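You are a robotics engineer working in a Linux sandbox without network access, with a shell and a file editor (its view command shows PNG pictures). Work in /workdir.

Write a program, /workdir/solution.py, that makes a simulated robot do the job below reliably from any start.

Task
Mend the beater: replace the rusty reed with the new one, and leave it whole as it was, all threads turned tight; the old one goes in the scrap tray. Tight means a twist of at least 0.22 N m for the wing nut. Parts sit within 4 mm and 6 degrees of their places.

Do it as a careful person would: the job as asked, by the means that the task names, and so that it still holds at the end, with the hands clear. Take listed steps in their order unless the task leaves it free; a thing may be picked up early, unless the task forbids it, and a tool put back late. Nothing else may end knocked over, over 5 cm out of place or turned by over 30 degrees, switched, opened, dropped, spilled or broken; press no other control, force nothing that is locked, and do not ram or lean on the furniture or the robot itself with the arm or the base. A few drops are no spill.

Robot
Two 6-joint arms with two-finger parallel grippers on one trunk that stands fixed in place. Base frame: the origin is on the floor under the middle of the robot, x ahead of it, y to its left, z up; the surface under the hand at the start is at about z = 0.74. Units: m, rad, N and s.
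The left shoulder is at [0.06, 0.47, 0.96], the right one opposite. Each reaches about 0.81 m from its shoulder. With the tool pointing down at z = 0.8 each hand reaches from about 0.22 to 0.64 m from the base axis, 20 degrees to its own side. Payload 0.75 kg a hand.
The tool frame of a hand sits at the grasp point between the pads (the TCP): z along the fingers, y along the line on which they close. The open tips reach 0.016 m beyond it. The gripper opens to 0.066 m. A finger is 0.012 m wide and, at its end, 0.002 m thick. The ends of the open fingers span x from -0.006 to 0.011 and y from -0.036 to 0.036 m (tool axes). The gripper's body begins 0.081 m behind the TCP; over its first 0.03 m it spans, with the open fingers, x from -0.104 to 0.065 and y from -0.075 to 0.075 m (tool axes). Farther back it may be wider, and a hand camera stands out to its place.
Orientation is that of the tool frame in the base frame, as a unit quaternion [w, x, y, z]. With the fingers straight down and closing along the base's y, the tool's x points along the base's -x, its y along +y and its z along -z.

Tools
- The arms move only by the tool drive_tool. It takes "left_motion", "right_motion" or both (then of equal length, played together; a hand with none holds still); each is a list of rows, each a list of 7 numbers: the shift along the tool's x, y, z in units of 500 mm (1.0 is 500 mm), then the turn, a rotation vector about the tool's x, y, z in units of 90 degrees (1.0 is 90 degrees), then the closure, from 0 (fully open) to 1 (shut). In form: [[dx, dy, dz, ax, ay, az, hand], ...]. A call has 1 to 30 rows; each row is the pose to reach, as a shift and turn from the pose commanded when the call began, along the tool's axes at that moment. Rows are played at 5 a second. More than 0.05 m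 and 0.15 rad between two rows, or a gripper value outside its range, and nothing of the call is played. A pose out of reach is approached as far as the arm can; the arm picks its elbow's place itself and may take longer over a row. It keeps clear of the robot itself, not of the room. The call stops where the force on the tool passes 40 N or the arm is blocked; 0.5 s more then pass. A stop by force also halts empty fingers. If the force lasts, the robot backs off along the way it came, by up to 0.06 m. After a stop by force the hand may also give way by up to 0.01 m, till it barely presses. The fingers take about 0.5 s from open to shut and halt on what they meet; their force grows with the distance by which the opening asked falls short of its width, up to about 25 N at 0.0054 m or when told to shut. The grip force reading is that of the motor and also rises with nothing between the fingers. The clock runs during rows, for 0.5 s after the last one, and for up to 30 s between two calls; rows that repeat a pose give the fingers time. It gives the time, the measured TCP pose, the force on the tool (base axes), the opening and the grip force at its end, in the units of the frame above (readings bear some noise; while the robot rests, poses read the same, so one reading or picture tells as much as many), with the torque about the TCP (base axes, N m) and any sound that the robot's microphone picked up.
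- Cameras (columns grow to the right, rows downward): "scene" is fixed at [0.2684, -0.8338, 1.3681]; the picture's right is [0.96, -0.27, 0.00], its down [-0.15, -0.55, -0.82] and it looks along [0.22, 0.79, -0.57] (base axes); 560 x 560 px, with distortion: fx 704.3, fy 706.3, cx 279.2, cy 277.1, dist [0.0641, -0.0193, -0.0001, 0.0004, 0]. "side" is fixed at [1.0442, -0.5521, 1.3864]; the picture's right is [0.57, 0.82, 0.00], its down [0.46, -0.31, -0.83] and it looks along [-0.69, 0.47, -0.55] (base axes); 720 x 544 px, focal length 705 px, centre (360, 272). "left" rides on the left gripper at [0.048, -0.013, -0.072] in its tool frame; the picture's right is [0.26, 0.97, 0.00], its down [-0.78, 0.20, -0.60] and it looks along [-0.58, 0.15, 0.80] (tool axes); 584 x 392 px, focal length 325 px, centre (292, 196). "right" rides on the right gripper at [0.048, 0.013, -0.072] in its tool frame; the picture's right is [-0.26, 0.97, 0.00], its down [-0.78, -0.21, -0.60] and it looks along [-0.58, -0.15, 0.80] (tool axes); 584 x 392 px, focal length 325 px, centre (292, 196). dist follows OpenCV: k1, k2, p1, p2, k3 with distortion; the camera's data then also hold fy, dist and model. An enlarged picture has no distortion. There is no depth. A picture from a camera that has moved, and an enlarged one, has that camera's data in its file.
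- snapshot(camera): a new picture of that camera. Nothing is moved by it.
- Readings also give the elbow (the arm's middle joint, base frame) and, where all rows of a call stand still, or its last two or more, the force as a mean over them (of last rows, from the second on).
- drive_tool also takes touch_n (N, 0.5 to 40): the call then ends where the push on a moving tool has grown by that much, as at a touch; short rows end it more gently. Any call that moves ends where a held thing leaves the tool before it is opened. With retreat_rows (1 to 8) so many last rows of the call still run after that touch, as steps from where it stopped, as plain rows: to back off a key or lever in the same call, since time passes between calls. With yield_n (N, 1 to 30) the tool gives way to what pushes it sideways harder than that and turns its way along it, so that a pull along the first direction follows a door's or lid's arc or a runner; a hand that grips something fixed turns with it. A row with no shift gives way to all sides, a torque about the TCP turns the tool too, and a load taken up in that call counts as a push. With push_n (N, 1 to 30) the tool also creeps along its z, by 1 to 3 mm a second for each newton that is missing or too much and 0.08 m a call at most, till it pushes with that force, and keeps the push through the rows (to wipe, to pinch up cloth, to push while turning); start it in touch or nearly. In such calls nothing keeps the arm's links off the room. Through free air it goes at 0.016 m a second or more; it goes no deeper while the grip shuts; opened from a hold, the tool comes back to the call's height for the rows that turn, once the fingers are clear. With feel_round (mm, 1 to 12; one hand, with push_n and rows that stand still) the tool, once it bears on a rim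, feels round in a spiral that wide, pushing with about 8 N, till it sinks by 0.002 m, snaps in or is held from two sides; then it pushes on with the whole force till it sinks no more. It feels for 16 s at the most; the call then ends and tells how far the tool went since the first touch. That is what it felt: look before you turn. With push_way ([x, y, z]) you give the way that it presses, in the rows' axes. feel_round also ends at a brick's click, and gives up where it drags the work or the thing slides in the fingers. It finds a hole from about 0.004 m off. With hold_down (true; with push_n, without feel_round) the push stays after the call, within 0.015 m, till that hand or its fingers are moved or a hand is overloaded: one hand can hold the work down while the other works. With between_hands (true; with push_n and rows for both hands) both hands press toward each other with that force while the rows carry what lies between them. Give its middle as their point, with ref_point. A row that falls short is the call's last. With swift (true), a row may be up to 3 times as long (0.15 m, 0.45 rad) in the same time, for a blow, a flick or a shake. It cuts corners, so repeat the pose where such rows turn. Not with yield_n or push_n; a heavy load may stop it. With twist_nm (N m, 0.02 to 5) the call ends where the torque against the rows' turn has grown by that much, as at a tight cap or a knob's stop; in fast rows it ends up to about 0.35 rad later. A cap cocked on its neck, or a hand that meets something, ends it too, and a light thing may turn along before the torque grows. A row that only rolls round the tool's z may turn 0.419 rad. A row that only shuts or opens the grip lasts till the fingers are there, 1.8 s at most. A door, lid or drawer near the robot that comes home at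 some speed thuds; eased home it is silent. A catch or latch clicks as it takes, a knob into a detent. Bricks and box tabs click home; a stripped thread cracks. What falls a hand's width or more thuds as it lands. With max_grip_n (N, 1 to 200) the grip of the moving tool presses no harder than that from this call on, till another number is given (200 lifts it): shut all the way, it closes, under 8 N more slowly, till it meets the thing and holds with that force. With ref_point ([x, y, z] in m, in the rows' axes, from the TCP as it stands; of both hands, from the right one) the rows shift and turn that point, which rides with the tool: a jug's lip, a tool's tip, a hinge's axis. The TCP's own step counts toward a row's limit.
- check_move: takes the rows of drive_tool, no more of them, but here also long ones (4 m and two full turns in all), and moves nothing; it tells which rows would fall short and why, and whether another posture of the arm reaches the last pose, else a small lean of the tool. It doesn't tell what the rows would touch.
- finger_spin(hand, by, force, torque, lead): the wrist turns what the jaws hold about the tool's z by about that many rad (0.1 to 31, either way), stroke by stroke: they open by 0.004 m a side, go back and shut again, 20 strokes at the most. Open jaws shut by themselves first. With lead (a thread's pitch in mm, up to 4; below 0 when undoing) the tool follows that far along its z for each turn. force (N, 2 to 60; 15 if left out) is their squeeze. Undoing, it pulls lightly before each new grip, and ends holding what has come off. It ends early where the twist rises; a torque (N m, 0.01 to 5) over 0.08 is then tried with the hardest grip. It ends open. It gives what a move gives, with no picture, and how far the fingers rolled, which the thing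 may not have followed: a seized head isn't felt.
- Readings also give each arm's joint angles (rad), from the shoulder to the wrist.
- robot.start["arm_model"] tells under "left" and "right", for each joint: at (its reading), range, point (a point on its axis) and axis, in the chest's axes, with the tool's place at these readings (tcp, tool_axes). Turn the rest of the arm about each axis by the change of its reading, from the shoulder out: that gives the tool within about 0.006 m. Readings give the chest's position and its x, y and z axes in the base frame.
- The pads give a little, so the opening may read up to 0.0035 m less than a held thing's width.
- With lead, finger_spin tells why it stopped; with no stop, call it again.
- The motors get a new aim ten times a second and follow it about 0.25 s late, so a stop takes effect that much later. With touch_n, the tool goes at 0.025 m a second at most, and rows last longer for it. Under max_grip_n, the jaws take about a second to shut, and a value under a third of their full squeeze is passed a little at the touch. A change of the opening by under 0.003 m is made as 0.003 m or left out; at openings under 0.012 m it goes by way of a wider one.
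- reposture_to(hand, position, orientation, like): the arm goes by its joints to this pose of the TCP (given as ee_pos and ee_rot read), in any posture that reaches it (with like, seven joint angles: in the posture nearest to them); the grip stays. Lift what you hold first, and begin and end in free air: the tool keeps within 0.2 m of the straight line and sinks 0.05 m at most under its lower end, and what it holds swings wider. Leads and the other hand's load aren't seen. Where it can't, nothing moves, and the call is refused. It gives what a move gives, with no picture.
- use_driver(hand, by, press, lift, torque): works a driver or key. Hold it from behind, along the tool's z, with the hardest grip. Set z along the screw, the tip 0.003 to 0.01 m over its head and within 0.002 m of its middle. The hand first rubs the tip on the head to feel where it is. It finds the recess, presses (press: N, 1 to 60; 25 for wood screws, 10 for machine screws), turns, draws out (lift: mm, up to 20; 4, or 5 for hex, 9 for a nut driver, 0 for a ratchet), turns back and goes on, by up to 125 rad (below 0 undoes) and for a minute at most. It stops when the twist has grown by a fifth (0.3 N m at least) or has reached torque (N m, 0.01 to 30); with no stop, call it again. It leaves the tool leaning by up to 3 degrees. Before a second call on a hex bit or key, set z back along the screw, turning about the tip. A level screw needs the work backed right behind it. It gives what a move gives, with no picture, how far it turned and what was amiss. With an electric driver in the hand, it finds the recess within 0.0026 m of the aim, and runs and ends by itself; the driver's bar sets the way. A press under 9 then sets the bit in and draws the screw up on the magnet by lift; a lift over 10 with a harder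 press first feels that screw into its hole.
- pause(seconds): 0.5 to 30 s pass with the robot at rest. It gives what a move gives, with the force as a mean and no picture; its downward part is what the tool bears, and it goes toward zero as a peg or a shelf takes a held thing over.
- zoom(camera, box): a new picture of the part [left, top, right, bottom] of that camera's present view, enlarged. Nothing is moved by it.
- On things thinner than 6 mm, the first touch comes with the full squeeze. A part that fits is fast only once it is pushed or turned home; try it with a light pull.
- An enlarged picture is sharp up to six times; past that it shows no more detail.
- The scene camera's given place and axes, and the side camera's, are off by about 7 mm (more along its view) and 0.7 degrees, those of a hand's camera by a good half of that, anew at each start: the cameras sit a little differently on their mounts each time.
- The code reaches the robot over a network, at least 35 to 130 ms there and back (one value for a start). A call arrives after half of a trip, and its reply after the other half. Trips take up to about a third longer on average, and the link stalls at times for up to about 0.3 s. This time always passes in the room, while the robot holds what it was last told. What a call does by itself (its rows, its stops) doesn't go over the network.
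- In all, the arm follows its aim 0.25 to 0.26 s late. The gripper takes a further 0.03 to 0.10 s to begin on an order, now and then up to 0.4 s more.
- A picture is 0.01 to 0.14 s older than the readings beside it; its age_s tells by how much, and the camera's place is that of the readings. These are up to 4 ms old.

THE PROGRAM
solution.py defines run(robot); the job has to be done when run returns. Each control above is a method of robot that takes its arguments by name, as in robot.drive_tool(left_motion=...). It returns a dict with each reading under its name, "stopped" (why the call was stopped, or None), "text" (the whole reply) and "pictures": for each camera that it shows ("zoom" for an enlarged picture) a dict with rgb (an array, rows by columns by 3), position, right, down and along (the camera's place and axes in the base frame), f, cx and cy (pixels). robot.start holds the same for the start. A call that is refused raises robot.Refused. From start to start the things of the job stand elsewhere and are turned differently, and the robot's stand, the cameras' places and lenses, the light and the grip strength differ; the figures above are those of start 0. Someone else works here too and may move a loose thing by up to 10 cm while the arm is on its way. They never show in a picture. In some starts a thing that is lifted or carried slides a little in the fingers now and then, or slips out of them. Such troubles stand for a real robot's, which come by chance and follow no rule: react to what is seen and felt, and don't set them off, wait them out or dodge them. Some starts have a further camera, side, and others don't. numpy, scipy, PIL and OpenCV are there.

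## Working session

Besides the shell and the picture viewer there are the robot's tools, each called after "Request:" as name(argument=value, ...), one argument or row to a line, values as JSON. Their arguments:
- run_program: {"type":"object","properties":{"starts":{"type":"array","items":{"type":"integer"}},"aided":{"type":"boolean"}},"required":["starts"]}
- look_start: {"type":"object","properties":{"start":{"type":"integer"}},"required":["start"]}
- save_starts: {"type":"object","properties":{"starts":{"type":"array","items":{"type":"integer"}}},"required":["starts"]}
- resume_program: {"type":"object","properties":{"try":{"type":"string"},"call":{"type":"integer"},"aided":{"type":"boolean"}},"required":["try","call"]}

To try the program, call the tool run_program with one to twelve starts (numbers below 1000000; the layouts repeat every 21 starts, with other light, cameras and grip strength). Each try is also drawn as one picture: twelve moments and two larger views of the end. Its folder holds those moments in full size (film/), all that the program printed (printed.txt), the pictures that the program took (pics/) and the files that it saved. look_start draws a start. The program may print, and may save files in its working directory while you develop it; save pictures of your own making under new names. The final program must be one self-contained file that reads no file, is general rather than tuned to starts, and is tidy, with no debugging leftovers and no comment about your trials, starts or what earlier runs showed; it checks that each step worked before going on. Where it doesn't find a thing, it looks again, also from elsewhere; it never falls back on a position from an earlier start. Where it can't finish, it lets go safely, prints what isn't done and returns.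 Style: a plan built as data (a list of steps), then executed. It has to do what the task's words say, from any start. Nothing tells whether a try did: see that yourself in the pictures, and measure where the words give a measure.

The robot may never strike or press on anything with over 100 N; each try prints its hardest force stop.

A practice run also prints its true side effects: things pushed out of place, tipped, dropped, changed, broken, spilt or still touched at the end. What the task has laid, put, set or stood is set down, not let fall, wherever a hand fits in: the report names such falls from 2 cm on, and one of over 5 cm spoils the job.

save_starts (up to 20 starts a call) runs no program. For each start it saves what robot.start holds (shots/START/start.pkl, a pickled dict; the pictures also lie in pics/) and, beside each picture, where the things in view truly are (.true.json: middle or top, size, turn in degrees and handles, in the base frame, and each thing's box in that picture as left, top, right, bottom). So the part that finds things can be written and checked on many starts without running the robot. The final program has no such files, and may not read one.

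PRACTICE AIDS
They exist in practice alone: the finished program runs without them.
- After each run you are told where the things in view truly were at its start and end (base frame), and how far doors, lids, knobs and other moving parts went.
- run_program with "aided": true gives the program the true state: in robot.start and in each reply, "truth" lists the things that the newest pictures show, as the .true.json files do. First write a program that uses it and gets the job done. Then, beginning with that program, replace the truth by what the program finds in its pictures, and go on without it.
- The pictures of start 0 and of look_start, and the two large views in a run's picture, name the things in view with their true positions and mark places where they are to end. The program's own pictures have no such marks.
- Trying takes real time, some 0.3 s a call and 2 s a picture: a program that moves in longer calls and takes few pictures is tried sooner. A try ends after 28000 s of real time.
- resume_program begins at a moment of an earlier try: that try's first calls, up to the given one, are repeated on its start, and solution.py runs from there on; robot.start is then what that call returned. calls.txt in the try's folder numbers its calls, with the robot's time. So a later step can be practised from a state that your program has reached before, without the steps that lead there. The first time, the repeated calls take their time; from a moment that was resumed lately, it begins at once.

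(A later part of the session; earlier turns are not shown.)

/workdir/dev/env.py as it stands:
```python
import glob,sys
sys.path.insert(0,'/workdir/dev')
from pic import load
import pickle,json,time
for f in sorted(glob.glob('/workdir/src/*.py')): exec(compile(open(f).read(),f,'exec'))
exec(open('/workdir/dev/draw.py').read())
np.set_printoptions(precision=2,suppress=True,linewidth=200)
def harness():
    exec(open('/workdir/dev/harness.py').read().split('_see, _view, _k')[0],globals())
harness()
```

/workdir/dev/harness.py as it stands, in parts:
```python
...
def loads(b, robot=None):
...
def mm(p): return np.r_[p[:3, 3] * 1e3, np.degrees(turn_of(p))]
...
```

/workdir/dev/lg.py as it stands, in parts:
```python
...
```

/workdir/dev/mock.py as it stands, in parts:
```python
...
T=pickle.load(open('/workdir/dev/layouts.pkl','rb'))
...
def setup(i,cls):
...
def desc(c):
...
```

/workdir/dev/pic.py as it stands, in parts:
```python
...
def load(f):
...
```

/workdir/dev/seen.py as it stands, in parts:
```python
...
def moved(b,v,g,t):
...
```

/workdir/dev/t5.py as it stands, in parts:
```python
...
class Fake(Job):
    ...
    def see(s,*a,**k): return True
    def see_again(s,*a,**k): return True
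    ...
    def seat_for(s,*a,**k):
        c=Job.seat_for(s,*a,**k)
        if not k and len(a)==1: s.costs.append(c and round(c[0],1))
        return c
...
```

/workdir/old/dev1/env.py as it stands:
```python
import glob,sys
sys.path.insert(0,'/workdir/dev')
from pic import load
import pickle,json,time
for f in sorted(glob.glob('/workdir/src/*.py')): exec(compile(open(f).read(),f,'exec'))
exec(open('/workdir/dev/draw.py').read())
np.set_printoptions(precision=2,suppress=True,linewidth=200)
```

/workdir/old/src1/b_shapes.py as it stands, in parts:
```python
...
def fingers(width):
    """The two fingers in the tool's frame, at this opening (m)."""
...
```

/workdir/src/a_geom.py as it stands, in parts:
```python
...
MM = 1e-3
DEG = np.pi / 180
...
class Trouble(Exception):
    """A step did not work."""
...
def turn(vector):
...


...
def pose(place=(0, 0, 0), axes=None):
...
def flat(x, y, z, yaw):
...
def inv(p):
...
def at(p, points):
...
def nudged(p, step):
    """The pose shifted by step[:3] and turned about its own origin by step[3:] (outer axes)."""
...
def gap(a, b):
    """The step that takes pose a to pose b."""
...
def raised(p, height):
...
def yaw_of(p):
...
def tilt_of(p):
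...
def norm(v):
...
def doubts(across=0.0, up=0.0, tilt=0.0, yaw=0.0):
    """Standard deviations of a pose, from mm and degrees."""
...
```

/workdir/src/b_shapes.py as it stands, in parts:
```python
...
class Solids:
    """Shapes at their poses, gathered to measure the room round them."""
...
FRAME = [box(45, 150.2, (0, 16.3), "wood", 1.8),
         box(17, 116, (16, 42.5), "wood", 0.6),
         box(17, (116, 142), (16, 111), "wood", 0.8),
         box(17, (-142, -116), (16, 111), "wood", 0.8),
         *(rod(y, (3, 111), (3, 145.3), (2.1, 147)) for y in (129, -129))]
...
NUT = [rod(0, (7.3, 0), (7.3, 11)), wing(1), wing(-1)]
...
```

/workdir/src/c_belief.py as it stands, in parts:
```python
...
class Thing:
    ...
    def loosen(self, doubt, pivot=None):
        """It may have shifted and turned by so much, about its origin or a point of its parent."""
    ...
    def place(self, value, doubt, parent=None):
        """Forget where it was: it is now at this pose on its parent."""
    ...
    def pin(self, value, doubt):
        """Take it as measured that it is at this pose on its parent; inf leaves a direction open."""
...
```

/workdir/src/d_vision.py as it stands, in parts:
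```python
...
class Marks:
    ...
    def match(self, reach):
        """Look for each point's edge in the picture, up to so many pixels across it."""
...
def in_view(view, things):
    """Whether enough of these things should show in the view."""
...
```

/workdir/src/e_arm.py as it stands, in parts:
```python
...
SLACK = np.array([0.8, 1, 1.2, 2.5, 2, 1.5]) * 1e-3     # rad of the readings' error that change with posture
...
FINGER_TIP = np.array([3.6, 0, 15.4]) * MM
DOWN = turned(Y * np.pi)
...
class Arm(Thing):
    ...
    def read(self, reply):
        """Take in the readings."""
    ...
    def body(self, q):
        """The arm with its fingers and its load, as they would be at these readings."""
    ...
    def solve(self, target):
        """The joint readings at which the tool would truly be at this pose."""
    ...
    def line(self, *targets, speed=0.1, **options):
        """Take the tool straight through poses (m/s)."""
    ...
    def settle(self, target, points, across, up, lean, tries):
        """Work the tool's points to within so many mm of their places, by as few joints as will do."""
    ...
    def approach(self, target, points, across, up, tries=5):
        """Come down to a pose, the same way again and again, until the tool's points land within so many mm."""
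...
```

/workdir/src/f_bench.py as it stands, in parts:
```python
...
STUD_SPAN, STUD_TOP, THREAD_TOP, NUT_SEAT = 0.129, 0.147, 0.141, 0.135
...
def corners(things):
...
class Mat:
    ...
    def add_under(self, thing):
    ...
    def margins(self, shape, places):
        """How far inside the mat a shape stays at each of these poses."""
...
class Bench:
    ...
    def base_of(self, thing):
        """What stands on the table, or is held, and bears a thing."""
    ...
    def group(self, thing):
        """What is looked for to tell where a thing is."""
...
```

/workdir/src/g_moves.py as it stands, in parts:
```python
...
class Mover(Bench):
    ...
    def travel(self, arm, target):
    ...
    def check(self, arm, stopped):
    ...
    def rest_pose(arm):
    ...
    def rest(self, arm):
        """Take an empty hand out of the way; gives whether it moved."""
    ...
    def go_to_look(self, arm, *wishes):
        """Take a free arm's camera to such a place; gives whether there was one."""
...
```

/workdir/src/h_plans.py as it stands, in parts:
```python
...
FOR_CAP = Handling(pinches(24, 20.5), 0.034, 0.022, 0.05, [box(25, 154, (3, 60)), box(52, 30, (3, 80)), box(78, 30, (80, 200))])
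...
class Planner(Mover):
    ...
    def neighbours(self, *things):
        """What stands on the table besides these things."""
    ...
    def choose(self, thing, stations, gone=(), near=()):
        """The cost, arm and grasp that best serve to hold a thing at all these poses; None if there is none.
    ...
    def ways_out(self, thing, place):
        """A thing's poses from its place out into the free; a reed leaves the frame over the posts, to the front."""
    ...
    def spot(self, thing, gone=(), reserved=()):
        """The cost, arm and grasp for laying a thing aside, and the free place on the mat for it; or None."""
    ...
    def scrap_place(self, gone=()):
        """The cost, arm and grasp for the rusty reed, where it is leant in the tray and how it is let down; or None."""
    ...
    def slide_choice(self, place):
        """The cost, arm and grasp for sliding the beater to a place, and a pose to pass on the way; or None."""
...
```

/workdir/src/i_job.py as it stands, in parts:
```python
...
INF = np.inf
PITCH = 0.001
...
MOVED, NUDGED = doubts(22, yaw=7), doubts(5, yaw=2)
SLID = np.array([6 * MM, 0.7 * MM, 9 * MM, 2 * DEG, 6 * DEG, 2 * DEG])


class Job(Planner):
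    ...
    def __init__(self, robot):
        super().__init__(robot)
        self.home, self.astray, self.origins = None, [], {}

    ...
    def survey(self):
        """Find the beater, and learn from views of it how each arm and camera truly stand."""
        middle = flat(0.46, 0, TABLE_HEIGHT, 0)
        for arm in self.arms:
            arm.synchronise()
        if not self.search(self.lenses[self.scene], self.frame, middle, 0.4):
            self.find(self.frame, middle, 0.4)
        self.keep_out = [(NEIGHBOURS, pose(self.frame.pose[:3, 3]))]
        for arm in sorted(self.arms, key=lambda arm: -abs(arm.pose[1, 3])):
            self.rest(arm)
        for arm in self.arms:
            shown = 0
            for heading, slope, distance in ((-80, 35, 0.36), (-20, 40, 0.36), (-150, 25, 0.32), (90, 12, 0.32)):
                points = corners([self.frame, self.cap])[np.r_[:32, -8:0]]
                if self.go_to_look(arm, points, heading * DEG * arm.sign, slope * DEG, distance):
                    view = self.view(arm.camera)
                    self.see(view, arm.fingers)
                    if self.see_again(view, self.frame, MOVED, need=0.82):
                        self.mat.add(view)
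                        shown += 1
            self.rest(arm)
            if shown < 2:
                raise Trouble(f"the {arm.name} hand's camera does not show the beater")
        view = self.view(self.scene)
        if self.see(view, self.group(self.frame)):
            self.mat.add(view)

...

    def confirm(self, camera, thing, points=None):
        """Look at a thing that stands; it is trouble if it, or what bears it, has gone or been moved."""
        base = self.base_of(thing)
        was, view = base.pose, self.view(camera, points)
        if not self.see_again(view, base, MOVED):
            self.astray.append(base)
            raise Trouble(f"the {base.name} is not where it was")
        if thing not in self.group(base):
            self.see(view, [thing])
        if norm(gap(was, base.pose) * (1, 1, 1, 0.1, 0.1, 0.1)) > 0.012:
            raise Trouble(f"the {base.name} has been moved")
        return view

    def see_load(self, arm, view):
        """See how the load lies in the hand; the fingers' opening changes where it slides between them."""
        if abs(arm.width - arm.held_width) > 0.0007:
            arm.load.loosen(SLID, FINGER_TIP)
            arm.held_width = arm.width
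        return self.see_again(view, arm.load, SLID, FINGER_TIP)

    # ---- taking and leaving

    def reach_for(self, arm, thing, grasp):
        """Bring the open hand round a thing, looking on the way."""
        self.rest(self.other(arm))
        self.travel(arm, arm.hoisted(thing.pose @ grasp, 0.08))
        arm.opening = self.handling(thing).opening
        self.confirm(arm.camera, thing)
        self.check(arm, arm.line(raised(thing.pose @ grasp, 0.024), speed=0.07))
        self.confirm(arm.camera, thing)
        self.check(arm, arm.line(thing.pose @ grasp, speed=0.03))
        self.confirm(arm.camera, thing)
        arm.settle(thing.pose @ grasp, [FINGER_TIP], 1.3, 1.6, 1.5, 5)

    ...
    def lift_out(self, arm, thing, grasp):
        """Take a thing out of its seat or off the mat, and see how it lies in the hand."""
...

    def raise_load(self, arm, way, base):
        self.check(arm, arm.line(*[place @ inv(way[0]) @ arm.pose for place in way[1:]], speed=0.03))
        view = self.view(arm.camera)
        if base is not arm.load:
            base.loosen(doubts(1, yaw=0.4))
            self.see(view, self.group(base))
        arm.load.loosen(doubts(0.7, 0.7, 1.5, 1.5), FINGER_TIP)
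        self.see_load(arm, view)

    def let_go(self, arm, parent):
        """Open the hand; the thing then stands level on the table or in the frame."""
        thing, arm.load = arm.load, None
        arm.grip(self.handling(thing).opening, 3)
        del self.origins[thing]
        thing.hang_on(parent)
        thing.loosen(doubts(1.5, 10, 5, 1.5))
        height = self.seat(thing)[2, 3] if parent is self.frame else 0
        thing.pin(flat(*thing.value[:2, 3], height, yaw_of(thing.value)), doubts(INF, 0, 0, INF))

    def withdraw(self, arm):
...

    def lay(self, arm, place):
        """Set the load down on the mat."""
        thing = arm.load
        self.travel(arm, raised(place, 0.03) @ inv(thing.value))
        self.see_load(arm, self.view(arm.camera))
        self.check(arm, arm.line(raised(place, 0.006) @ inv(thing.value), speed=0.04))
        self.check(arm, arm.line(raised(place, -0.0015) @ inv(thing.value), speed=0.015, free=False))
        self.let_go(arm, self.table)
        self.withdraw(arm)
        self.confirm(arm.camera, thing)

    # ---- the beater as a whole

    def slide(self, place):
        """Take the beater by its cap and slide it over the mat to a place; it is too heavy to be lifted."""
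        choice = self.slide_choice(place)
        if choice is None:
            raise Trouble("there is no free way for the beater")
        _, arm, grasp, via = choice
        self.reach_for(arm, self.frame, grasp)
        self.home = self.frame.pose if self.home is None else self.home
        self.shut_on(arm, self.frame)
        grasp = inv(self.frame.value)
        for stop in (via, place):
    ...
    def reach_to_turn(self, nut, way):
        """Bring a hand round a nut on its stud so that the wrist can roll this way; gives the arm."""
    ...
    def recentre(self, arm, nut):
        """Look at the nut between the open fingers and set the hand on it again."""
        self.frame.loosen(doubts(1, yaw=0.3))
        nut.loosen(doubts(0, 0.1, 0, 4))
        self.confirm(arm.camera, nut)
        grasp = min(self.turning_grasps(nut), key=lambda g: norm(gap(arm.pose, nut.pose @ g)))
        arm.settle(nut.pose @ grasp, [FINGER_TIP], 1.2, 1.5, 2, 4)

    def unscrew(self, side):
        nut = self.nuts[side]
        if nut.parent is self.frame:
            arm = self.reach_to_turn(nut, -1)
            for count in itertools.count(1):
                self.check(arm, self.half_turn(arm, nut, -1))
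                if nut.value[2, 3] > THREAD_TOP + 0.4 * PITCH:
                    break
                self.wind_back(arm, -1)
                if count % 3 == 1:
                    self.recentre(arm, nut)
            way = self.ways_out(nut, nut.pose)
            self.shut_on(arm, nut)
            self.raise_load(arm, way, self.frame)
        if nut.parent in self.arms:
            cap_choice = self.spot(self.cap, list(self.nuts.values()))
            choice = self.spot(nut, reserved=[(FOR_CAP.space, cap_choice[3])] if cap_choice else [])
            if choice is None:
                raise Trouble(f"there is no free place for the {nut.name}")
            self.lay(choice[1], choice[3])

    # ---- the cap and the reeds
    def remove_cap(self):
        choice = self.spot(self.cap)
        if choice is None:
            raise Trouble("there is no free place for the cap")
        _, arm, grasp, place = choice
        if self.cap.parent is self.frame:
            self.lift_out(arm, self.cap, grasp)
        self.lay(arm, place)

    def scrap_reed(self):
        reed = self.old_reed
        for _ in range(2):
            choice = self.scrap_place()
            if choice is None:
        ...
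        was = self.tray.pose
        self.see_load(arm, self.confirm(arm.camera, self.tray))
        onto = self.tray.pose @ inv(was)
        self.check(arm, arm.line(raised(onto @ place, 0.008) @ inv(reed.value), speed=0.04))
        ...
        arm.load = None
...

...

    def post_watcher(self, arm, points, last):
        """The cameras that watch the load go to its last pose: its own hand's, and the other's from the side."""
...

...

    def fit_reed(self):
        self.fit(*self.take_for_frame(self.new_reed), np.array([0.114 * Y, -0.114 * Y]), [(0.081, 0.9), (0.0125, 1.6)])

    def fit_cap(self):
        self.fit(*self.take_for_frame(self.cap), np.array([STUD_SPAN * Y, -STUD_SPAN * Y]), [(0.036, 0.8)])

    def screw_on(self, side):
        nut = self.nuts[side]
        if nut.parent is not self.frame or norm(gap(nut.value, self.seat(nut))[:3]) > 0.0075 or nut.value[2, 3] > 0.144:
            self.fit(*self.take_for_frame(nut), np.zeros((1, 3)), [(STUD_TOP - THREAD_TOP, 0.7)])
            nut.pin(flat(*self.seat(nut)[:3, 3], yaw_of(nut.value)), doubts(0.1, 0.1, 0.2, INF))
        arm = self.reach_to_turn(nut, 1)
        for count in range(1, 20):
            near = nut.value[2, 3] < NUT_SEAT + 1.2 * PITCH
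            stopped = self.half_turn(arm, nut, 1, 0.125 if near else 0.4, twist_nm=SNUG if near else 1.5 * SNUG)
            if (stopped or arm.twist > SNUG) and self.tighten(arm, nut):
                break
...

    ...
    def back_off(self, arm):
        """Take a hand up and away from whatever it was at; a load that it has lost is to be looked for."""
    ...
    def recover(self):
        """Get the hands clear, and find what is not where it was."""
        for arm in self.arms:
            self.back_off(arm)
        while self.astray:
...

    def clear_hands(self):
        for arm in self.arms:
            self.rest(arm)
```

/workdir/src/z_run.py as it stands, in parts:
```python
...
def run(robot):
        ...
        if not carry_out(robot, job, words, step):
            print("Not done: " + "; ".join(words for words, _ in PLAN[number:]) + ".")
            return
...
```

```bash
cd /workdir; cat > /tmp/ed.py <<'E'
def edit(p,*pairs):
    p='/workdir/src/'+p; s=open(p).read()
    for a,b in pairs:
        assert s.count(a)==1,(p,a,s.count(a)); s=s.replace(a,b)
    open(p,'w').write(s)
def between(p,a,b,new):
    p='/workdir/src/'+p; s=open(p).read(); i=s.index(a); j=s.index(b,i) if b else len(s)
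    open(p,'w').write(s[:i]+new+s[j:])
E
python - <<'E'
exec(open('/tmp/ed.py').read())
edit('i_job.py',
('''SLID = np.array([6 * MM, 0.7 * MM, 9 * MM, 2 * DEG, 6 * DEG, 2 * DEG])
''','''SLID = np.array([6 * MM, 0.3 * MM, 9 * MM, 0.4 * DEG, 6 * DEG, 0.5 * DEG])      # in the tool's axes
TIPPED = np.array([4 * MM, 0.7 * MM, 6 * MM, 2 * DEG, 10 * DEG, 3 * DEG])
'''),
('self.home, self.astray, self.origins = None, [], {}','self.home, self.astray, self.origins, self.troubles = None, [], {}, 0'),
('MOVED, need=0.82)','MOVED, need=0.86)'),
('''        arm.settle(thing.pose @ grasp, [FINGER_TIP], 1.3, 1.6, 1.5, 5)''','''        self.check(arm, arm.settle(thing.pose @ grasp, [FINGER_TIP], 1.3, 1.6, 1.5, 5))'''),
('''        arm.settle(nut.pose @ grasp, [FINGER_TIP], 1.2, 1.5, 2, 4)''','''        self.check(arm, arm.settle(nut.pose @ grasp, [FINGER_TIP], 1.2, 1.5, 2, 4))'''),
('THREAD_TOP + 0.4 * PITCH','THREAD_TOP + 0.7 * PITCH'))
between('i_job.py','    def confirm(','    # ---- taking and leaving','''    def see_from_aside(self, arm, thing):
        """Have a hand look at a thing that the other's camera does not show; None if it cannot."""
        if not self.go_to_look(arm, corners(self.group(thing)), -50 * DEG * arm.sign, 40 * DEG, 0.3):
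            return None
        view = self.view(arm.camera)
        shown = self.see_again(view, thing, MOVED) if in_view(view, self.group(thing)) else None
        self.rest(arm)
        return shown

    def confirm(self, camera, thing, points=None):
        """Look at a thing that stands; it is trouble if it, or what bears it, has gone or been moved."""
        base = self.base_of(thing)
        was, view = base.pose, self.view(camera, points)
        shown = self.see_again(view, base, MOVED)
        if thing not in self.group(base):
            self.see(view, [thing])
        if not shown:
            hidden = not in_view(view, self.group(base))
            shown = self.see_from_aside(self.other(camera.parent), base)
            if not (hidden if shown is None else shown):
                self.astray.append(base)
                raise Trouble(f"the {base.name} is not where it was")
        if norm(gap(was, base.pose) * (1, 1, 1, 0.1, 0.1, 0.1)) > 0.012:
            raise Trouble(f"the {base.name} has been moved")

    def see_load(self, arm, view):
        """See how the load lies in the hand; the fingers' opening changes where it slides between them."""
        doubt = TIPPED if arm.load.shape is NUT else SLID
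        if abs(arm.width - arm.held_width) > 0.0007:
            arm.load.loosen(0.6 * doubt, FINGER_TIP)
            arm.held_width = arm.width
        return self.see_again(view, arm.load, doubt, FINGER_TIP)

    def is_askew(self, part):
        """Whether a held nut has tipped or ridden up between the fingers."""
        return part.shape is NUT and part.parent in self.arms and (
            tilt_of(DOWN @ part.value) > 8 * DEG or part.value[2, 3] < 0.012)

''')
between('i_job.py','    def raise_load(','    def let_go(','''    def raise_load(self, arm, way, base):
        thing = arm.load
        self.check(arm, arm.line(*[place @ inv(way[0]) @ arm.pose for place in way[1:]], speed=0.03))
        thing.loosen(doubts(0.7, 0.7, 1.5, 1.5), FINGER_TIP)
        if thing.shape is not NUT:                    # the fingers hold a flat thing square, midway between them
            normal = thing.value[:3, 0] * np.sign(thing.value[1, 0])
            square = nudged(thing.value, np.r_[-thing.value[1, 3] * Y, np.cross(normal, Y)])
            thing.pin(square, np.array([INF, 0.8 * MM, INF, 0.8 * DEG, INF, 0.8 * DEG]))
        view = self.view(arm.camera)
        self.see_load(arm, view)
        if base is not thing:
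            base.loosen(doubts(1, yaw=0.4))
            if not self.see(view, self.group(base)) and thing.shape is NUT:
                self.confirm(arm.camera, base)

''')
between('i_job.py','    def lay(','    # ---- the beater as a whole','''    def lay(self, arm, place):
        """Set the load down on the mat."""
        thing = arm.load

        def tool(height):
            target = raised(place, height) @ inv(thing.value)
            return raised(target, max(place[2, 3] + height + 0.001 - at(target, FINGER_TIP)[2], 0))

        self.travel(arm, tool(0.03))
        self.see_load(arm, self.view(arm.camera))
        self.check(arm, arm.line(tool(0.006), speed=0.04))
        self.check(arm, arm.line(tool(-0.0015), speed=0.015, free=False))
        self.let_go(arm, self.table)
        self.withdraw(arm)
        self.confirm(arm.camera, thing)

    def lay_aside(self, part, reserved=()):
        choice = self.spot(part, reserved=reserved)
        if choice is None:
            raise Trouble(f"there is no free place for the {part.name}")
        self.lay(choice[1], choice[3])

''')
edit('i_job.py',('''            choice = self.spot(nut, reserved=[(FOR_CAP.space, cap_choice[3])] if cap_choice else [])
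            if choice is None:
                raise Trouble(f"there is no free place for the {nut.name}")
            self.lay(choice[1], choice[3])
''','''            self.lay_aside(nut, [(FOR_CAP.space, cap_choice[3])] if cap_choice else [])
'''),
('''        self.see_load(arm, self.confirm(arm.camera, self.tray))
''','''        self.confirm(arm.camera, self.tray)
'''),
('''        self.lay(arm, place)

    def scrap_reed''','''        self.lay(arm, place)
        self.old_reed.loosen(doubts(0.7, 0, 0.7, 0.2))

    def scrap_reed'''))
between('i_job.py','    def post_watcher(','    def fit_reed(','''    def post_watcher(self, arm, seat, points):
        """The cameras that watch the load go to its seat: its own hand's, and the other's from the side."""
        other, room = self.other(arm), arm.body(arm.solve(self.frame.pose @ seat @ inv(arm.load.value)))
        heading = yaw_of(self.frame.pose) - (35, 15, 50)[self.troubles % 3] * DEG * other.sign
        posted = self.go_to_look(other, points, heading, 60 * DEG, 0.24, room, 30)
        other.loosen(np.r_[np.zeros(6), 3 * SLACK, np.zeros(6)])
        return [arm.camera] + [other.camera] * posted

    def watch(self, arm, cameras, points):
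        """See how the load lies to the frame; either may have been nudged."""
        thing = arm.load
        self.frame.loosen(doubts(0.5, yaw=0.2))
        thing.loosen(doubts(0.2, 0.3, 0.3, 0.3), FINGER_TIP)
        frame_shown = load_shown = False
        for camera in cameras:
            view = self.view(camera, None if camera is arm.camera or thing is self.new_reed else points)
            shown = self.see_again(view, self.frame, NUDGED, need=0.78)
            frame_shown |= shown
            load_shown |= (shown or camera is arm.camera) and self.see_load(arm, view)
        if not frame_shown:
            self.astray.append(self.frame)
        if not (frame_shown and load_shown):
            raise Trouble(f"the {(thing if frame_shown else self.frame).name} does not show")
        if self.is_askew(thing):
            raise Trouble(f"the {thing.name} sits askew in the fingers")

    def misfit(self, thing, goal, keys):
        """By how much a thing's key points miss their places at a goal on the frame."""
        return at(inv(self.frame.pose) @ thing.pose, keys) - at(goal, keys)

    def round_keys(self, place, keys):
        """Points a little above and below the key points of a part at a place on the frame."""
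        return at(self.frame.pose @ place, np.concatenate([keys + Z * 0.025, keys - Z * 0.04]))

    def align(self, arm, goal, keys, cameras, across, free):
        """Look and correct until the load's key points are within so many mm of a goal on the frame."""
        thing, points = arm.load, self.round_keys(goal, keys)
        for attempt in range(4):
            self.watch(arm, cameras, points)
            miss = self.misfit(thing, goal, keys) / MM
            if np.hypot(*miss.T[:2]).max() < across * (1.4 + 0.15 * attempt) and np.abs(miss[:, 2]).max() < 2:
                if attempt or not free:
                    break
            target, held = self.frame.pose @ goal @ inv(thing.value), at(thing.value, keys)
            if free:
                self.check(arm, arm.approach(target, held, 1.3 * across, 1.6))
            elif np.abs(miss).max() < 8:
                self.check(arm, arm.settle(target, held, across, 2.0, 1.5, 4))
            else:
                raise Trouble(f"the {thing.name} has caught on the frame")

    def enter(self, arm, seat, keys, cameras, entry, across, free):
        """Bring the load through an opening that begins so high above its seat and leaves so many mm to spare."""
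        thing = arm.load

        def tool(goal):
            return self.frame.pose @ goal @ inv(thing.value)

        for attempt in range(7):
            mouth = pose(turn(Z * 2.4 * attempt) @ X * 0.35 * MM * np.sqrt(max(attempt - 1, 0))) @ raised(seat, entry)
            self.check(arm, arm.line(tool(raised(mouth, 0.005)), speed=0.025))
            self.align(arm, raised(mouth, 0.003), keys, cameras, across, free)
            if free:
                self.check(arm, arm.approach(tool(mouth), at(thing.value, keys), across, 1.1, 6))
            depth = self.misfit(thing, mouth, keys)[:, 2].mean() + min(entry + 0.001, 0.007)
            self.check(arm, arm.line(raised(arm.pose, -depth), speed=0.012, free=False))
            self.watch(arm, cameras, self.round_keys(mouth, keys))
            if self.misfit(thing, mouth, keys)[:, 2].max() < -0.003:
                return
        raise Trouble(f"the {thing.name} does not go in")

    def fit(self, arm, seat, keys, entries):
        """Put the load into its seat through each of its entries, let go, and see that it sits there."""
        thing = arm.load
        self.travel(arm, self.ways_out(thing, self.frame.pose @ seat)[-1] @ inv(thing.value))
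        for number, (entry, across) in enumerate(entries):
            points = self.round_keys(raised(seat, entry), keys)
            cameras = self.post_watcher(arm, seat, points)
            if number == 0:
                thing.loosen(0.4 * SLID, FINGER_TIP)
                self.watch(arm, cameras, np.r_[points, corners([thing])])
                way = self.ways_out(thing, self.frame.pose @ seat)[1:]
                self.check(arm, arm.line(*[place @ inv(thing.value) for place in reversed(way)], speed=0.04))
            self.enter(arm, seat, keys, cameras, entry, across, number == 0)
        self.check(arm, arm.line(self.frame.pose @ raised(seat, -0.001) @ inv(thing.value), speed=0.02, free=False))
        self.let_go(arm, self.frame)
        self.withdraw(arm)
        thing.loosen(doubts(0.5, 3, 1.5, 0.3))
        for camera in reversed(cameras):
            self.confirm(camera, thing, None if camera is arm.camera or thing is self.new_reed else self.round_keys(seat, keys))
        if not self.is_seated(thing):
            raise Trouble(f"the {thing.name} does not sit in its place")

    def is_seated(self, part):
        """Whether a part is in its place on the frame; a nut, anywhere on its thread."""
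        if part.parent is not self.frame:
            return False
        if part.shape is NUT:
            step = gap(self.seat(part), part.value)
            return norm(step[:2]) < 0.003 and step[2] < 0.003
        ends = at(part.value, (0.114 * Y, -0.114 * Y)) - self.seat(part)[:3, 3]
        return np.all(np.abs(ends[:, 0]) < 0.0035) and np.all(np.abs(ends[:, 2]) < 0.003)

    def take_for_frame(self, part):
        """Pick a part up so that it can be put on the frame; gives the arm and the seat."""
        if self.is_askew(part) or (part.parent in self.arms and part is not self.new_reed and not self.seat_for(part)):
            self.lay_aside(part)
        for _ in range(2):
            choice = self.seat_for(part)
            if choice is None:
                raise Trouble(f"no arm can take the {part.name} to the frame")
            _, arm, grasp, seat = choice
            if part.parent is not arm:
                self.lift_out(arm, part, grasp)
        return arm, seat

''')
between('i_job.py','    def fit_reed(','        arm = self.reach_to_turn(nut, 1)','''    def fit_reed(self):
        if not self.is_seated(self.new_reed):
            keys = np.array([0.114 * Y, -0.114 * Y])
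            self.fit(*self.take_for_frame(self.new_reed), keys, [(0.081, 0.9), (0.0125, 1.6)])

    def fit_cap(self):
        if not self.is_seated(self.cap):
            self.fit(*self.take_for_frame(self.cap), np.array([STUD_SPAN * Y, -STUD_SPAN * Y]), [(0.036, 0.8)])

    def screw_on(self, side):
        nut = self.nuts[side]
        if not self.is_seated(nut):
            self.cap.loosen(doubts(0.8, 0.2, 0.1, 0.2))
            self.fit(*self.take_for_frame(nut), np.zeros((1, 3)), [(STUD_TOP - THREAD_TOP, 0.5)])
            nut.pin(flat(*self.seat(nut)[:3, 3], yaw_of(nut.value)), doubts(0.1, 0.1, 0.2, INF))
''')
edit('i_job.py',('''        """Get the hands clear, and find what is not where it was."""
''','''        """Get the hands clear, and find what is not where it was."""
        self.troubles += 1
'''),
('''            self.rest(arm)
        if not shown:''','''            self.rest(arm)
        if not shown:''') if False else ('''    def clear_hands(self):
        for arm in self.arms:
            self.rest(arm)
''','''    def clear_hands(self):
        for arm in self.arms:
            self.rest(arm)

    def put_down(self, arm):
        """Leave the work: what the hand holds is laid aside or, where that cannot be, lowered till it bears."""
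        with contextlib.suppress(Trouble):
            self.back_off(arm)
            if arm.load:
                self.lay_aside(arm.load)
        if arm.load:
            arm.line(raised(arm.pose, self.table.pose[2, 3] - corners([arm.load])[:, 2].min()), free=False, touch_n=12)
            self.let_go(arm, self.table)
            self.withdraw(arm)
        self.rest(arm)
'''))
edit('z_run.py',('''            print("Not done: "''','''            for arm in job.arms:
                with contextlib.suppress(Trouble, robot.Refused):
                    job.put_down(arm)
            print("Not done: "'''))
E
sed -i 's/s.costs.append(c and round(c\[0\],1))/s.costs.append(c and round(c[0],1))/' dev/t5.py
export OMP_NUM_THREADS=1 OPENBLAS_NUM_THREADS=1; (python dev/t5.py 0 1 2 3 4 5 6 7 8 9 10 > /tmp/r1.txt 2>&1 & python dev/t5.py 11 12 13 14 15 16 17 18 19 20 > /tmp/r2.txt 2>&1; wait); cat /tmp/r1.txt /tmp/r2.txt | tail -24
```

```text
0 [739, 742] ['0.0', '0.1', '0.0', '0.0'] pics 134 nuts [[510.0, -26.0], [510.0, -284.0]] 7s
1 [721, 723] ['0.0', '0.1', '0.0', '0.0'] pics 131 nuts [[510.0, 24.0], [510.0, -234.0]] 7s
2 [731, 734] ['0.0', '0.1', '0.1', '0.0'] pics 134 nuts [[460.0, 24.0], [460.0, -234.0]] 7s
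3 [715, 718] ['0.1', '0.0', '0.1', '0.0'] pics 135 nuts [[460.0, 174.0], [460.0, -84.0]] 9s
4 [736, 739] ['0.0', '0.0', '0.0', '0.1'] pics 131 nuts [[460.0, 74.0], [460.0, -184.0]] 9s
5 [743, 746] ['0.0', '0.0', '0.1', '0.0'] pics 135 nuts [[460.0, 174.0], [460.0, -84.0]] 9s
6 [689, 695] ['0.2', '0.0', '0.0', '0.0'] pics 127 nuts [[410.0, 174.0], [410.0, -84.0]] 4s
7 [752, 758] ['0.1', '0.0', '0.0', '0.0'] pics 135 nuts [[410.0, 174.0], [410.0, -84.0]] 8s
8 [736, 739] ['0.1', '0.0', '0.1', '0.0'] pics 135 nuts [[460.0, 174.0], [460.0, -84.0]] 9s
9 [727, 729] ['0.0', '0.1', '0.0', '0.1'] pics 134 nuts [[460.0, -26.0], [460.0, -284.0]] 7s
10 [734, 737] ['0.0', '0.1', '0.0', '0.0'] pics 131 nuts [[460.0, 24.0], [460.0, -234.0]] 8s
11 [717, 720] ['0.0', '0.0', '0.0', '0.0'] pics 131 nuts [[460.0, 74.0], [460.0, -184.0]] 10s
12 [739, 742] ['0.1', '0.1', '0.0', '0.1'] pics 135 nuts [[460.0, 174.0], [460.0, -84.0]] 8s
13 [752, 754] ['0.0', '0.1', '0.1', '0.0'] pics 130 nuts [[460.0, 24.0], [460.0, -234.0]] 8s
14 ['bring the beater within reach', 'there is no place where the arms reach all parts of the beater'] [] pics 12 nuts [[560.0, -26.0], [560.0, -284.0]] 9s
15 [733, 736] ['0.0', '0.0', '0.1', '0.0'] pics 135 nuts [[460.0, 174.0], [460.0, -84.0]] 9s
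16 [727, 730] ['0.0', '0.0', '0.1', '0.0'] pics 126 nuts [[460.0, 74.0], [460.0, -184.0]] 9s
17 [751, 754] ['0.0', '0.1', '0.0', '0.0'] pics 131 nuts [[460.0, 24.0], [460.0, -234.0]] 8s
18 [689, 695] ['0.1', '0.1', '2.0', '0.0'] pics 127 nuts [[410.0, 124.0], [410.0, -134.0]] 5s
19 [744, 747] ['0.0', '0.0', '0.1', '0.1'] pics 131 nuts [[460.0, 74.0], [460.0, -184.0]] 9s
20 [736, 739] ['0.0', '0.0', '0.0', '0.0'] pics 131 nuts [[460.0, 74.0], [460.0, -184.0]] 8s
```

```bash
cd /workdir; cat > /tmp/p14.py <<'E'
exec(open('/workdir/dev/mock.py').read())
b=setup(14,Job); b.mat.add_under(b.frame)
for a in b.arms: a.joints=a.solve(b.rest_pose(a)); a.cached=None
print('frame',mm(b.frame.pose),'tray',mm(b.tray.pose),'block',mm(b.block.pose))
nuts=list(b.nuts.values()); here=b.frame.pose; kept=b.frame.value
around=b.neighbours(b.frame)
for x in (.36,.39,.42,.45):
  for y in (-.19,-.155,-.12,-.09):
    p=flat(x,y,here[2,3],0); b.frame.value=kept
    m=b.mat.margins(FRAME[:1],[p])[0]; room=Solids([(FRAME,p)]).room(around); sc=b.slide_choice(p)
    b.frame.value=inv(b.table.pose)@p
    print(x,y,f'{m:.3f} {room:.3f}',desc(sc),'|',desc(b.seat_for(b.new_reed,nuts+[b.cap,b.old_reed])),'|',desc(b.scrap_place(nuts+[b.cap])),'|',desc(b.spot(b.cap,nuts)),'|',[desc(b.choose(n,b.ways_out(n,n.pose)))[:6] for n in nuts])
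E
export OMP_NUM_THREADS=1 OPENBLAS_NUM_THREADS=1; python /tmp/p14.py
```

```text
frame [ 560. -155.  740.    0.    0.    0.] tray [516. 128. 740.   0.   0. -71.] block [ 459. -360.  740.    0.    0.   88.]
0.36 -0.19 0.000 -0.006 0.11 r lean-18 off0 | 0.00 r lean-0 off0 | NONE | 0.00 r lean-0 off0 | ['0.00 r', '0.00 r']
0.36 -0.155 0.000 0.024 0.11 r lean-18 off0 | 0.00 r lean-0 off0 | 2.84 l lean-36 off13 | 0.01 r lean-0 off0 | ['0.00 r', '0.00 r']
0.36 -0.12 0.000 0.002 0.11 r lean-18 off0 | 0.00 r lean-0 off0 | 0.55 l lean-30 off0 | 0.05 r lean-12 off0 | ['0.05 l', '0.00 r']
0.36 -0.09 0.000 -0.008 NONE | 0.00 r lean-0 off0 | 0.31 l lean-24 off13 | 0.04 r lean-12 off0 | ['0.00 l', '0.00 r']
0.39 -0.19 0.030 -0.006 0.11 r lean-18 off0 | 0.06 r lean-0 off-13 | NONE | 0.04 r lean-12 off0 | ['0.00 r', '0.00 r']
0.39 -0.155 0.030 0.024 0.11 r lean-18 off0 | 0.00 r lean-0 off0 | NONE | 0.06 r lean-12 off0 | ['0.08 r', '0.00 r']
0.39 -0.12 0.030 -0.004 0.11 r lean-18 off0 | 0.00 r lean-0 off0 | 0.76 l lean-36 off0 | 0.09 r lean-12 off0 | ['0.25 l', '0.00 r']
0.39 -0.09 0.030 -0.009 NONE | 0.00 r lean-0 off0 | 0.45 l lean-24 off13 | 0.07 r lean-18 off0 | ['0.00 l', '0.00 r']
0.42 -0.19 0.060 -0.006 0.11 r lean-18 off0 | 0.19 r lean12 off-13 | NONE | 0.12 r lean-12 off0 | ['0.00 r', '0.00 r']
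0.42 -0.155 0.060 0.024 0.11 r lean-18 off0 | 0.00 r lean-0 off0 | NONE | 0.08 r lean-18 off0 | ['2.32 r', '0.00 r']
0.42 -0.12 0.060 -0.004 0.11 r lean-18 off0 | 0.00 r lean-0 off0 | NONE | 0.10 r lean-18 off0 | ['NONE', '0.00 r']
0.42 -0.09 0.060 -0.009 NONE | 0.00 r lean-0 off0 | 2.88 l lean-36 off-13 | 0.12 r lean-18 off0 | ['0.18 l', '0.00 r']
0.45 -0.19 0.090 -0.006 0.11 r lean-18 off0 | 2.19 r lean12 off-13 | NONE | 0.19 r lean-12 off0 | ['0.22 r', '0.00 r']
0.45 -0.155 0.090 0.024 0.11 r lean-18 off0 | 0.14 r lean12 off0 | NONE | 0.17 r lean-18 off0 | ['NONE', '0.00 r']
0.45 -0.12 0.090 -0.004 0.11 r lean-18 off0 | 0.00 r lean-0 off0 | NONE | 0.19 r lean-18 off0 | ['NONE', '0.00 r']
0.45 -0.09 0.090 -0.009 NONE | 0.00 r lean-0 off0 | 4.88 l lean-36 off13 | 0.25 r lean-18 off0 | ['NONE', '0.00 r']
```

```bash
cd /workdir; cat > /tmp/d2.py <<'E'
import pickle,sys,glob,re,numpy as np
np.set_printoptions(precision=0,suppress=True,linewidth=220)
for d in sorted(glob.glob('runs/02*')):
    L={n:(t,k,r) for n,t,k,r in pickle.load(open(d+'/log.pkl','rb'))}
    for l in open(d+'/trace.txt'):
        m=re.match(r'(\d+) shut_on (\w+) (\w+ reed)',l)
        if not m: continue
        n=int(m[1]); s=m[2]; out=[]
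        for i in range(n,n+9):
            r=L.get(i,(0,0,{}))[2]; t=[t for t in r.get('truth',[]) if t['name']==m[3]]
            if t and L[i][0]=='drive_tool':
                if i==n: off=(np.array(r[s+'_ee_pos'])-t[0]['centre'])*1e3
                out.append(f"{t[0]['tilt']}")
        print(d[9:],n,s,m[3],off,L[n][2][s+'_gripper_force'],L[n][2][s+'_width'],out)
E
python /tmp/d2.py; python dev/lg.py runs/020_start14 209 219 'rusty reed' | cut -c1-250
```

```text
start0 203 left rusty reed [-1. 19. 24.] 24.8 0.0073 ['0', '0', '19', '20', '20', '45', '90']
start0 221 right new reed [ 4. -1. 22.] 25.1 0.0065 ['0', '1', '0', '1', '0', '1']
start14 214 left rusty reed [ 6. 63. 23.] 33.0 0.0078 ['0', '32', '73', '66', '66', '86', '86', '86']
start18 201 left rusty reed [-0. 21. 25.] 32.4 0.007 ['0', '0', '19', '20', '24', '45', '90']
start18 219 right new reed [-19.   1.  25.] 32.8 0.007 ['0', '0', '1', '1', '1', '1']
start2 198 left rusty reed [-0. 25. 29.] 25.0 0.0078 ['0', '0', '15', '15', '10', '8', '9']
start2 219 right new reed [ 3.  1. 22.] 25.4 0.0067 ['0', '1', '1', '1', '1']
start3 208 left rusty reed [-3. -2. 25.] 28.7 0.0072 ['0', '0', '14', '19', '19', '19', '39']
start3 230 right new reed [20. -9. 24.] 29.0 0.0072 ['0', '0', '0', '0', '0']
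start4 213 left rusty reed [-2. -5. 33.] 30.8 0.008 ['2', '2', '19', '21', '21', '41', '90']
start4 233 right new reed [ 4. -1. 22.] 30.5 0.0066 ['1', '0', '5', '6', '6', '6']
start7 198 left rusty reed [-0. -6. 25.] 30.1 0.007 ['1', '1', '19', '19', '19', '19']
start9 202 left rusty reed [-5. 24. 23.] 24.0 0.0068 ['1', '1', '7', '8', '9', '29', '90']
start9 223 right new reed [ 5. -0. 22.] 24.0 0.0065 ['1', '1', '1', '1', '1', '1']
start9 394 right new reed [ 1.  4. 22.] 24.0 0.0065 ['0', '0', '0']
209 l t524 2 [ 0.7  1.2  0.3 -0.1  0.  -0.6  0.4] p [358.6 -87.7 833.9] F [ 2.5 -2.4  4.2] T [0.24, 0.07, -0.12] w 0.04 0.0 [ 353. -152.  815.]-97/0  
210 l t525 2 [ 0.7  0.2 -0.  -0.1  0.2  0.9  0.4] p [357.7 -88.  833.6] F [-1.   1.2  1.7] T [0.06, -0.08, 0.03] w 0.04 0.0 [ 353. -152.  815.]-97/0  
211 l t526 2 [-0.7 -2.6 -1.2 -0.3  0.6 -0.6  0.4] p [356.9 -88.1 832.1] F [-2.6  3.9  1.1] T [-0.04, -0.15, -0.02] w 0.04 0.0 [ 353. -152.  815.]-97/0  
212 l t528 2 [ 3.8 -3.4 -6.   0.6 -0.2  0.1  0.4] p [358.7 -87.2 834.1] F [-5.5  8.3 -1. ] T [-0.26, -0.1, 0.07] w 0.04 0.1 [ 353. -152.  815.]-97/0  
213 l t528 2 [ 1.3  1.2 -0.  -0.4  0.4  0.4  0.4] p [359.9 -88.6 837. ] F [ 0.9 -1.2  1.5] T [0.22, 0.09, -0.11] w 0.04 0.0 [ 353. -152.  815.]-97/0  
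214 l t530 4 [0. 0. 0. 0. 0. 0. 1.] p [358.9 -89.1 838.4] F [-8.4 11.7  0.1] T [-0.12, -0.18, 0.07] w 0.0078 33.0 [ 353. -152.  815.]-97/0  
215 l t536 25 [  49.9   46.9 -107.6    0.2    1.     0.3    1. ] p [313.3 -83.4 939.9] F [  9.3 -15.6  -1.4] T [0.24, 0.17, -0.05] w 0.0073 33.2 [ 313. -121.  891.]-98/32  
216 snapshot left
217 l t547 30 [ -67.2  -86.2 -107.5  -18.   -29.3  150.7    1. ] p [ 386.7   -2.5 1012.7] F [  5.  -14.8   3.6] T [-0.24, 0.89, 0.01] w 0.0076 33.1 [394.   3. 948.]100/73  
218 l t552 21 [ 73.   35.4 171.7  -4.   15.7  96.7   1. ] p [483.4  67.1 905.7] F [-0.3  0.3  1.4] T [0.09, -0.04, -0.06] w 0.0035 33.4 [494.  70. 862.]4/66 STOP 
219 l t554 3 [0.  0.  0.  0.  0.  0.  0.4] p [483.2  66.9 905.7] F [-1.   0.8 -0.7] T [-0.09, 0.08, -0.04] w 0.0405 0.1 [494.  70. 862.]5/66  
```

```bash
cd /workdir; cat > /tmp/p14.py <<'E'
exec(open('/workdir/dev/mock.py').read())
b=setup(14,Job); b.mat.add_under(b.frame)
for a in b.arms: a.joints=a.solve(b.rest_pose(a)); a.cached=None
nuts=list(b.nuts.values()); here=b.frame.pose; kept=b.frame.value
around=b.neighbours(b.frame)
real=loads(open(glob.glob('/workdir/runs/020_start14/state3_*.pkl')[0],'rb').read())
for x in (.35,.365,.38):
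  for y in (-.16,-.145,-.13,-.115):
   for yaw in (-10,0,10,20):
    p=flat(x,y,here[2,3],yaw*DEG); b.frame.value=kept
    m=real.mat.margins(FRAME[:1],[p])[0]; room=Solids([(FRAME,p)]).room(around)
    if room<.005: continue
    b.frame.value=inv(b.table.pose)@p
    print(x,y,yaw,f'{m:.3f} {room:.3f}',desc(b.scrap_place(nuts+[b.cap])))
cv2.imwrite('/tmp/m2.png',cv2.resize(real.mat.bare[::-1,::-1]*255,None,fx=4,fy=4,interpolation=0))
E
export OMP_NUM_THREADS=1 OPENBLAS_NUM_THREADS=1; python /tmp/p14.py; ls runs/020_start14/film
```

```text
0.35 -0.16 -10 0.000 0.022 NONE
0.35 -0.16 0 0.000 0.019 2.83 l lean-36 off13
0.35 -0.16 10 0.000 0.021 2.74 l lean-36 off13
0.35 -0.16 20 0.000 0.018 0.76 l lean-36 off0
0.35 -0.145 -10 0.000 0.025 4.85 l lean-36 off13
0.35 -0.145 0 0.000 0.019 0.75 l lean-36 off0
0.35 -0.145 10 0.000 0.033 0.59 l lean-30 off13
0.35 -0.145 20 0.000 0.032 0.59 l lean-30 off13
0.35 -0.13 -10 0.000 0.011 0.75 l lean-36 off0
0.35 -0.13 0 0.000 0.014 0.59 l lean-30 off13
0.35 -0.13 10 0.000 0.034 0.51 l lean-30 off13
0.35 -0.13 20 0.000 0.040 0.45 l lean-24 off13
0.35 -0.115 0 0.000 0.008 0.45 l lean-24 off13
0.35 -0.115 10 0.000 0.030 0.41 l lean-24 off13
0.35 -0.115 20 0.000 0.040 0.36 l lean-24 off13
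0.365 -0.16 -10 0.000 0.012 NONE
0.365 -0.16 0 0.010 0.019 NONE
0.365 -0.16 10 0.000 0.019 2.79 l lean-36 off13
0.365 -0.16 20 0.000 0.016 2.74 l lean-36 off13
0.365 -0.145 -10 0.000 0.022 NONE
0.365 -0.145 0 0.010 0.019 2.76 l lean-36 off13
0.365 -0.145 10 0.000 0.027 0.72 l lean-36 off0
0.365 -0.145 20 0.000 0.027 0.59 l lean-30 off13
0.365 -0.13 -10 0.000 0.008 2.79 l lean-36 off13
0.365 -0.13 10 0.000 0.022 0.59 l lean-30 off13
0.365 -0.13 20 0.000 0.040 0.53 l lean-30 off13
0.365 -0.115 10 0.000 0.017 0.45 l lean-24 off13
0.365 -0.115 20 0.000 0.040 0.44 l lean-24 off13
0.38 -0.16 -10 0.015 0.013 NONE
0.38 -0.16 0 0.025 0.019 NONE
0.38 -0.16 10 0.000 0.016 4.91 l lean-36 off13
0.38 -0.16 20 0.000 0.013 2.81 l lean-36 off13
0.38 -0.145 -10 0.015 0.020 NONE
0.38 -0.145 0 0.025 0.019 4.88 l lean-36 off13
0.38 -0.145 10 0.000 0.013 2.74 l lean-36 off13
0.38 -0.145 20 0.000 0.027 0.75 l lean-36 off0
0.38 -0.13 -10 0.015 0.006 NONE
0.38 -0.13 10 0.005 0.010 0.59 l lean-30 off13
0.38 -0.13 20 0.000 0.035 0.59 l lean-30 off13
0.38 -0.115 20 0.000 0.029 0.45 l lean-24 off13
00_0s.png
01_38s.png
02_60s.png
03_107s.png
04_140s.png
05_203s.png
06_253s.png
07_350s.png
08_435s.png
09_637s.png
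10_779s.png
11_878s.png
```

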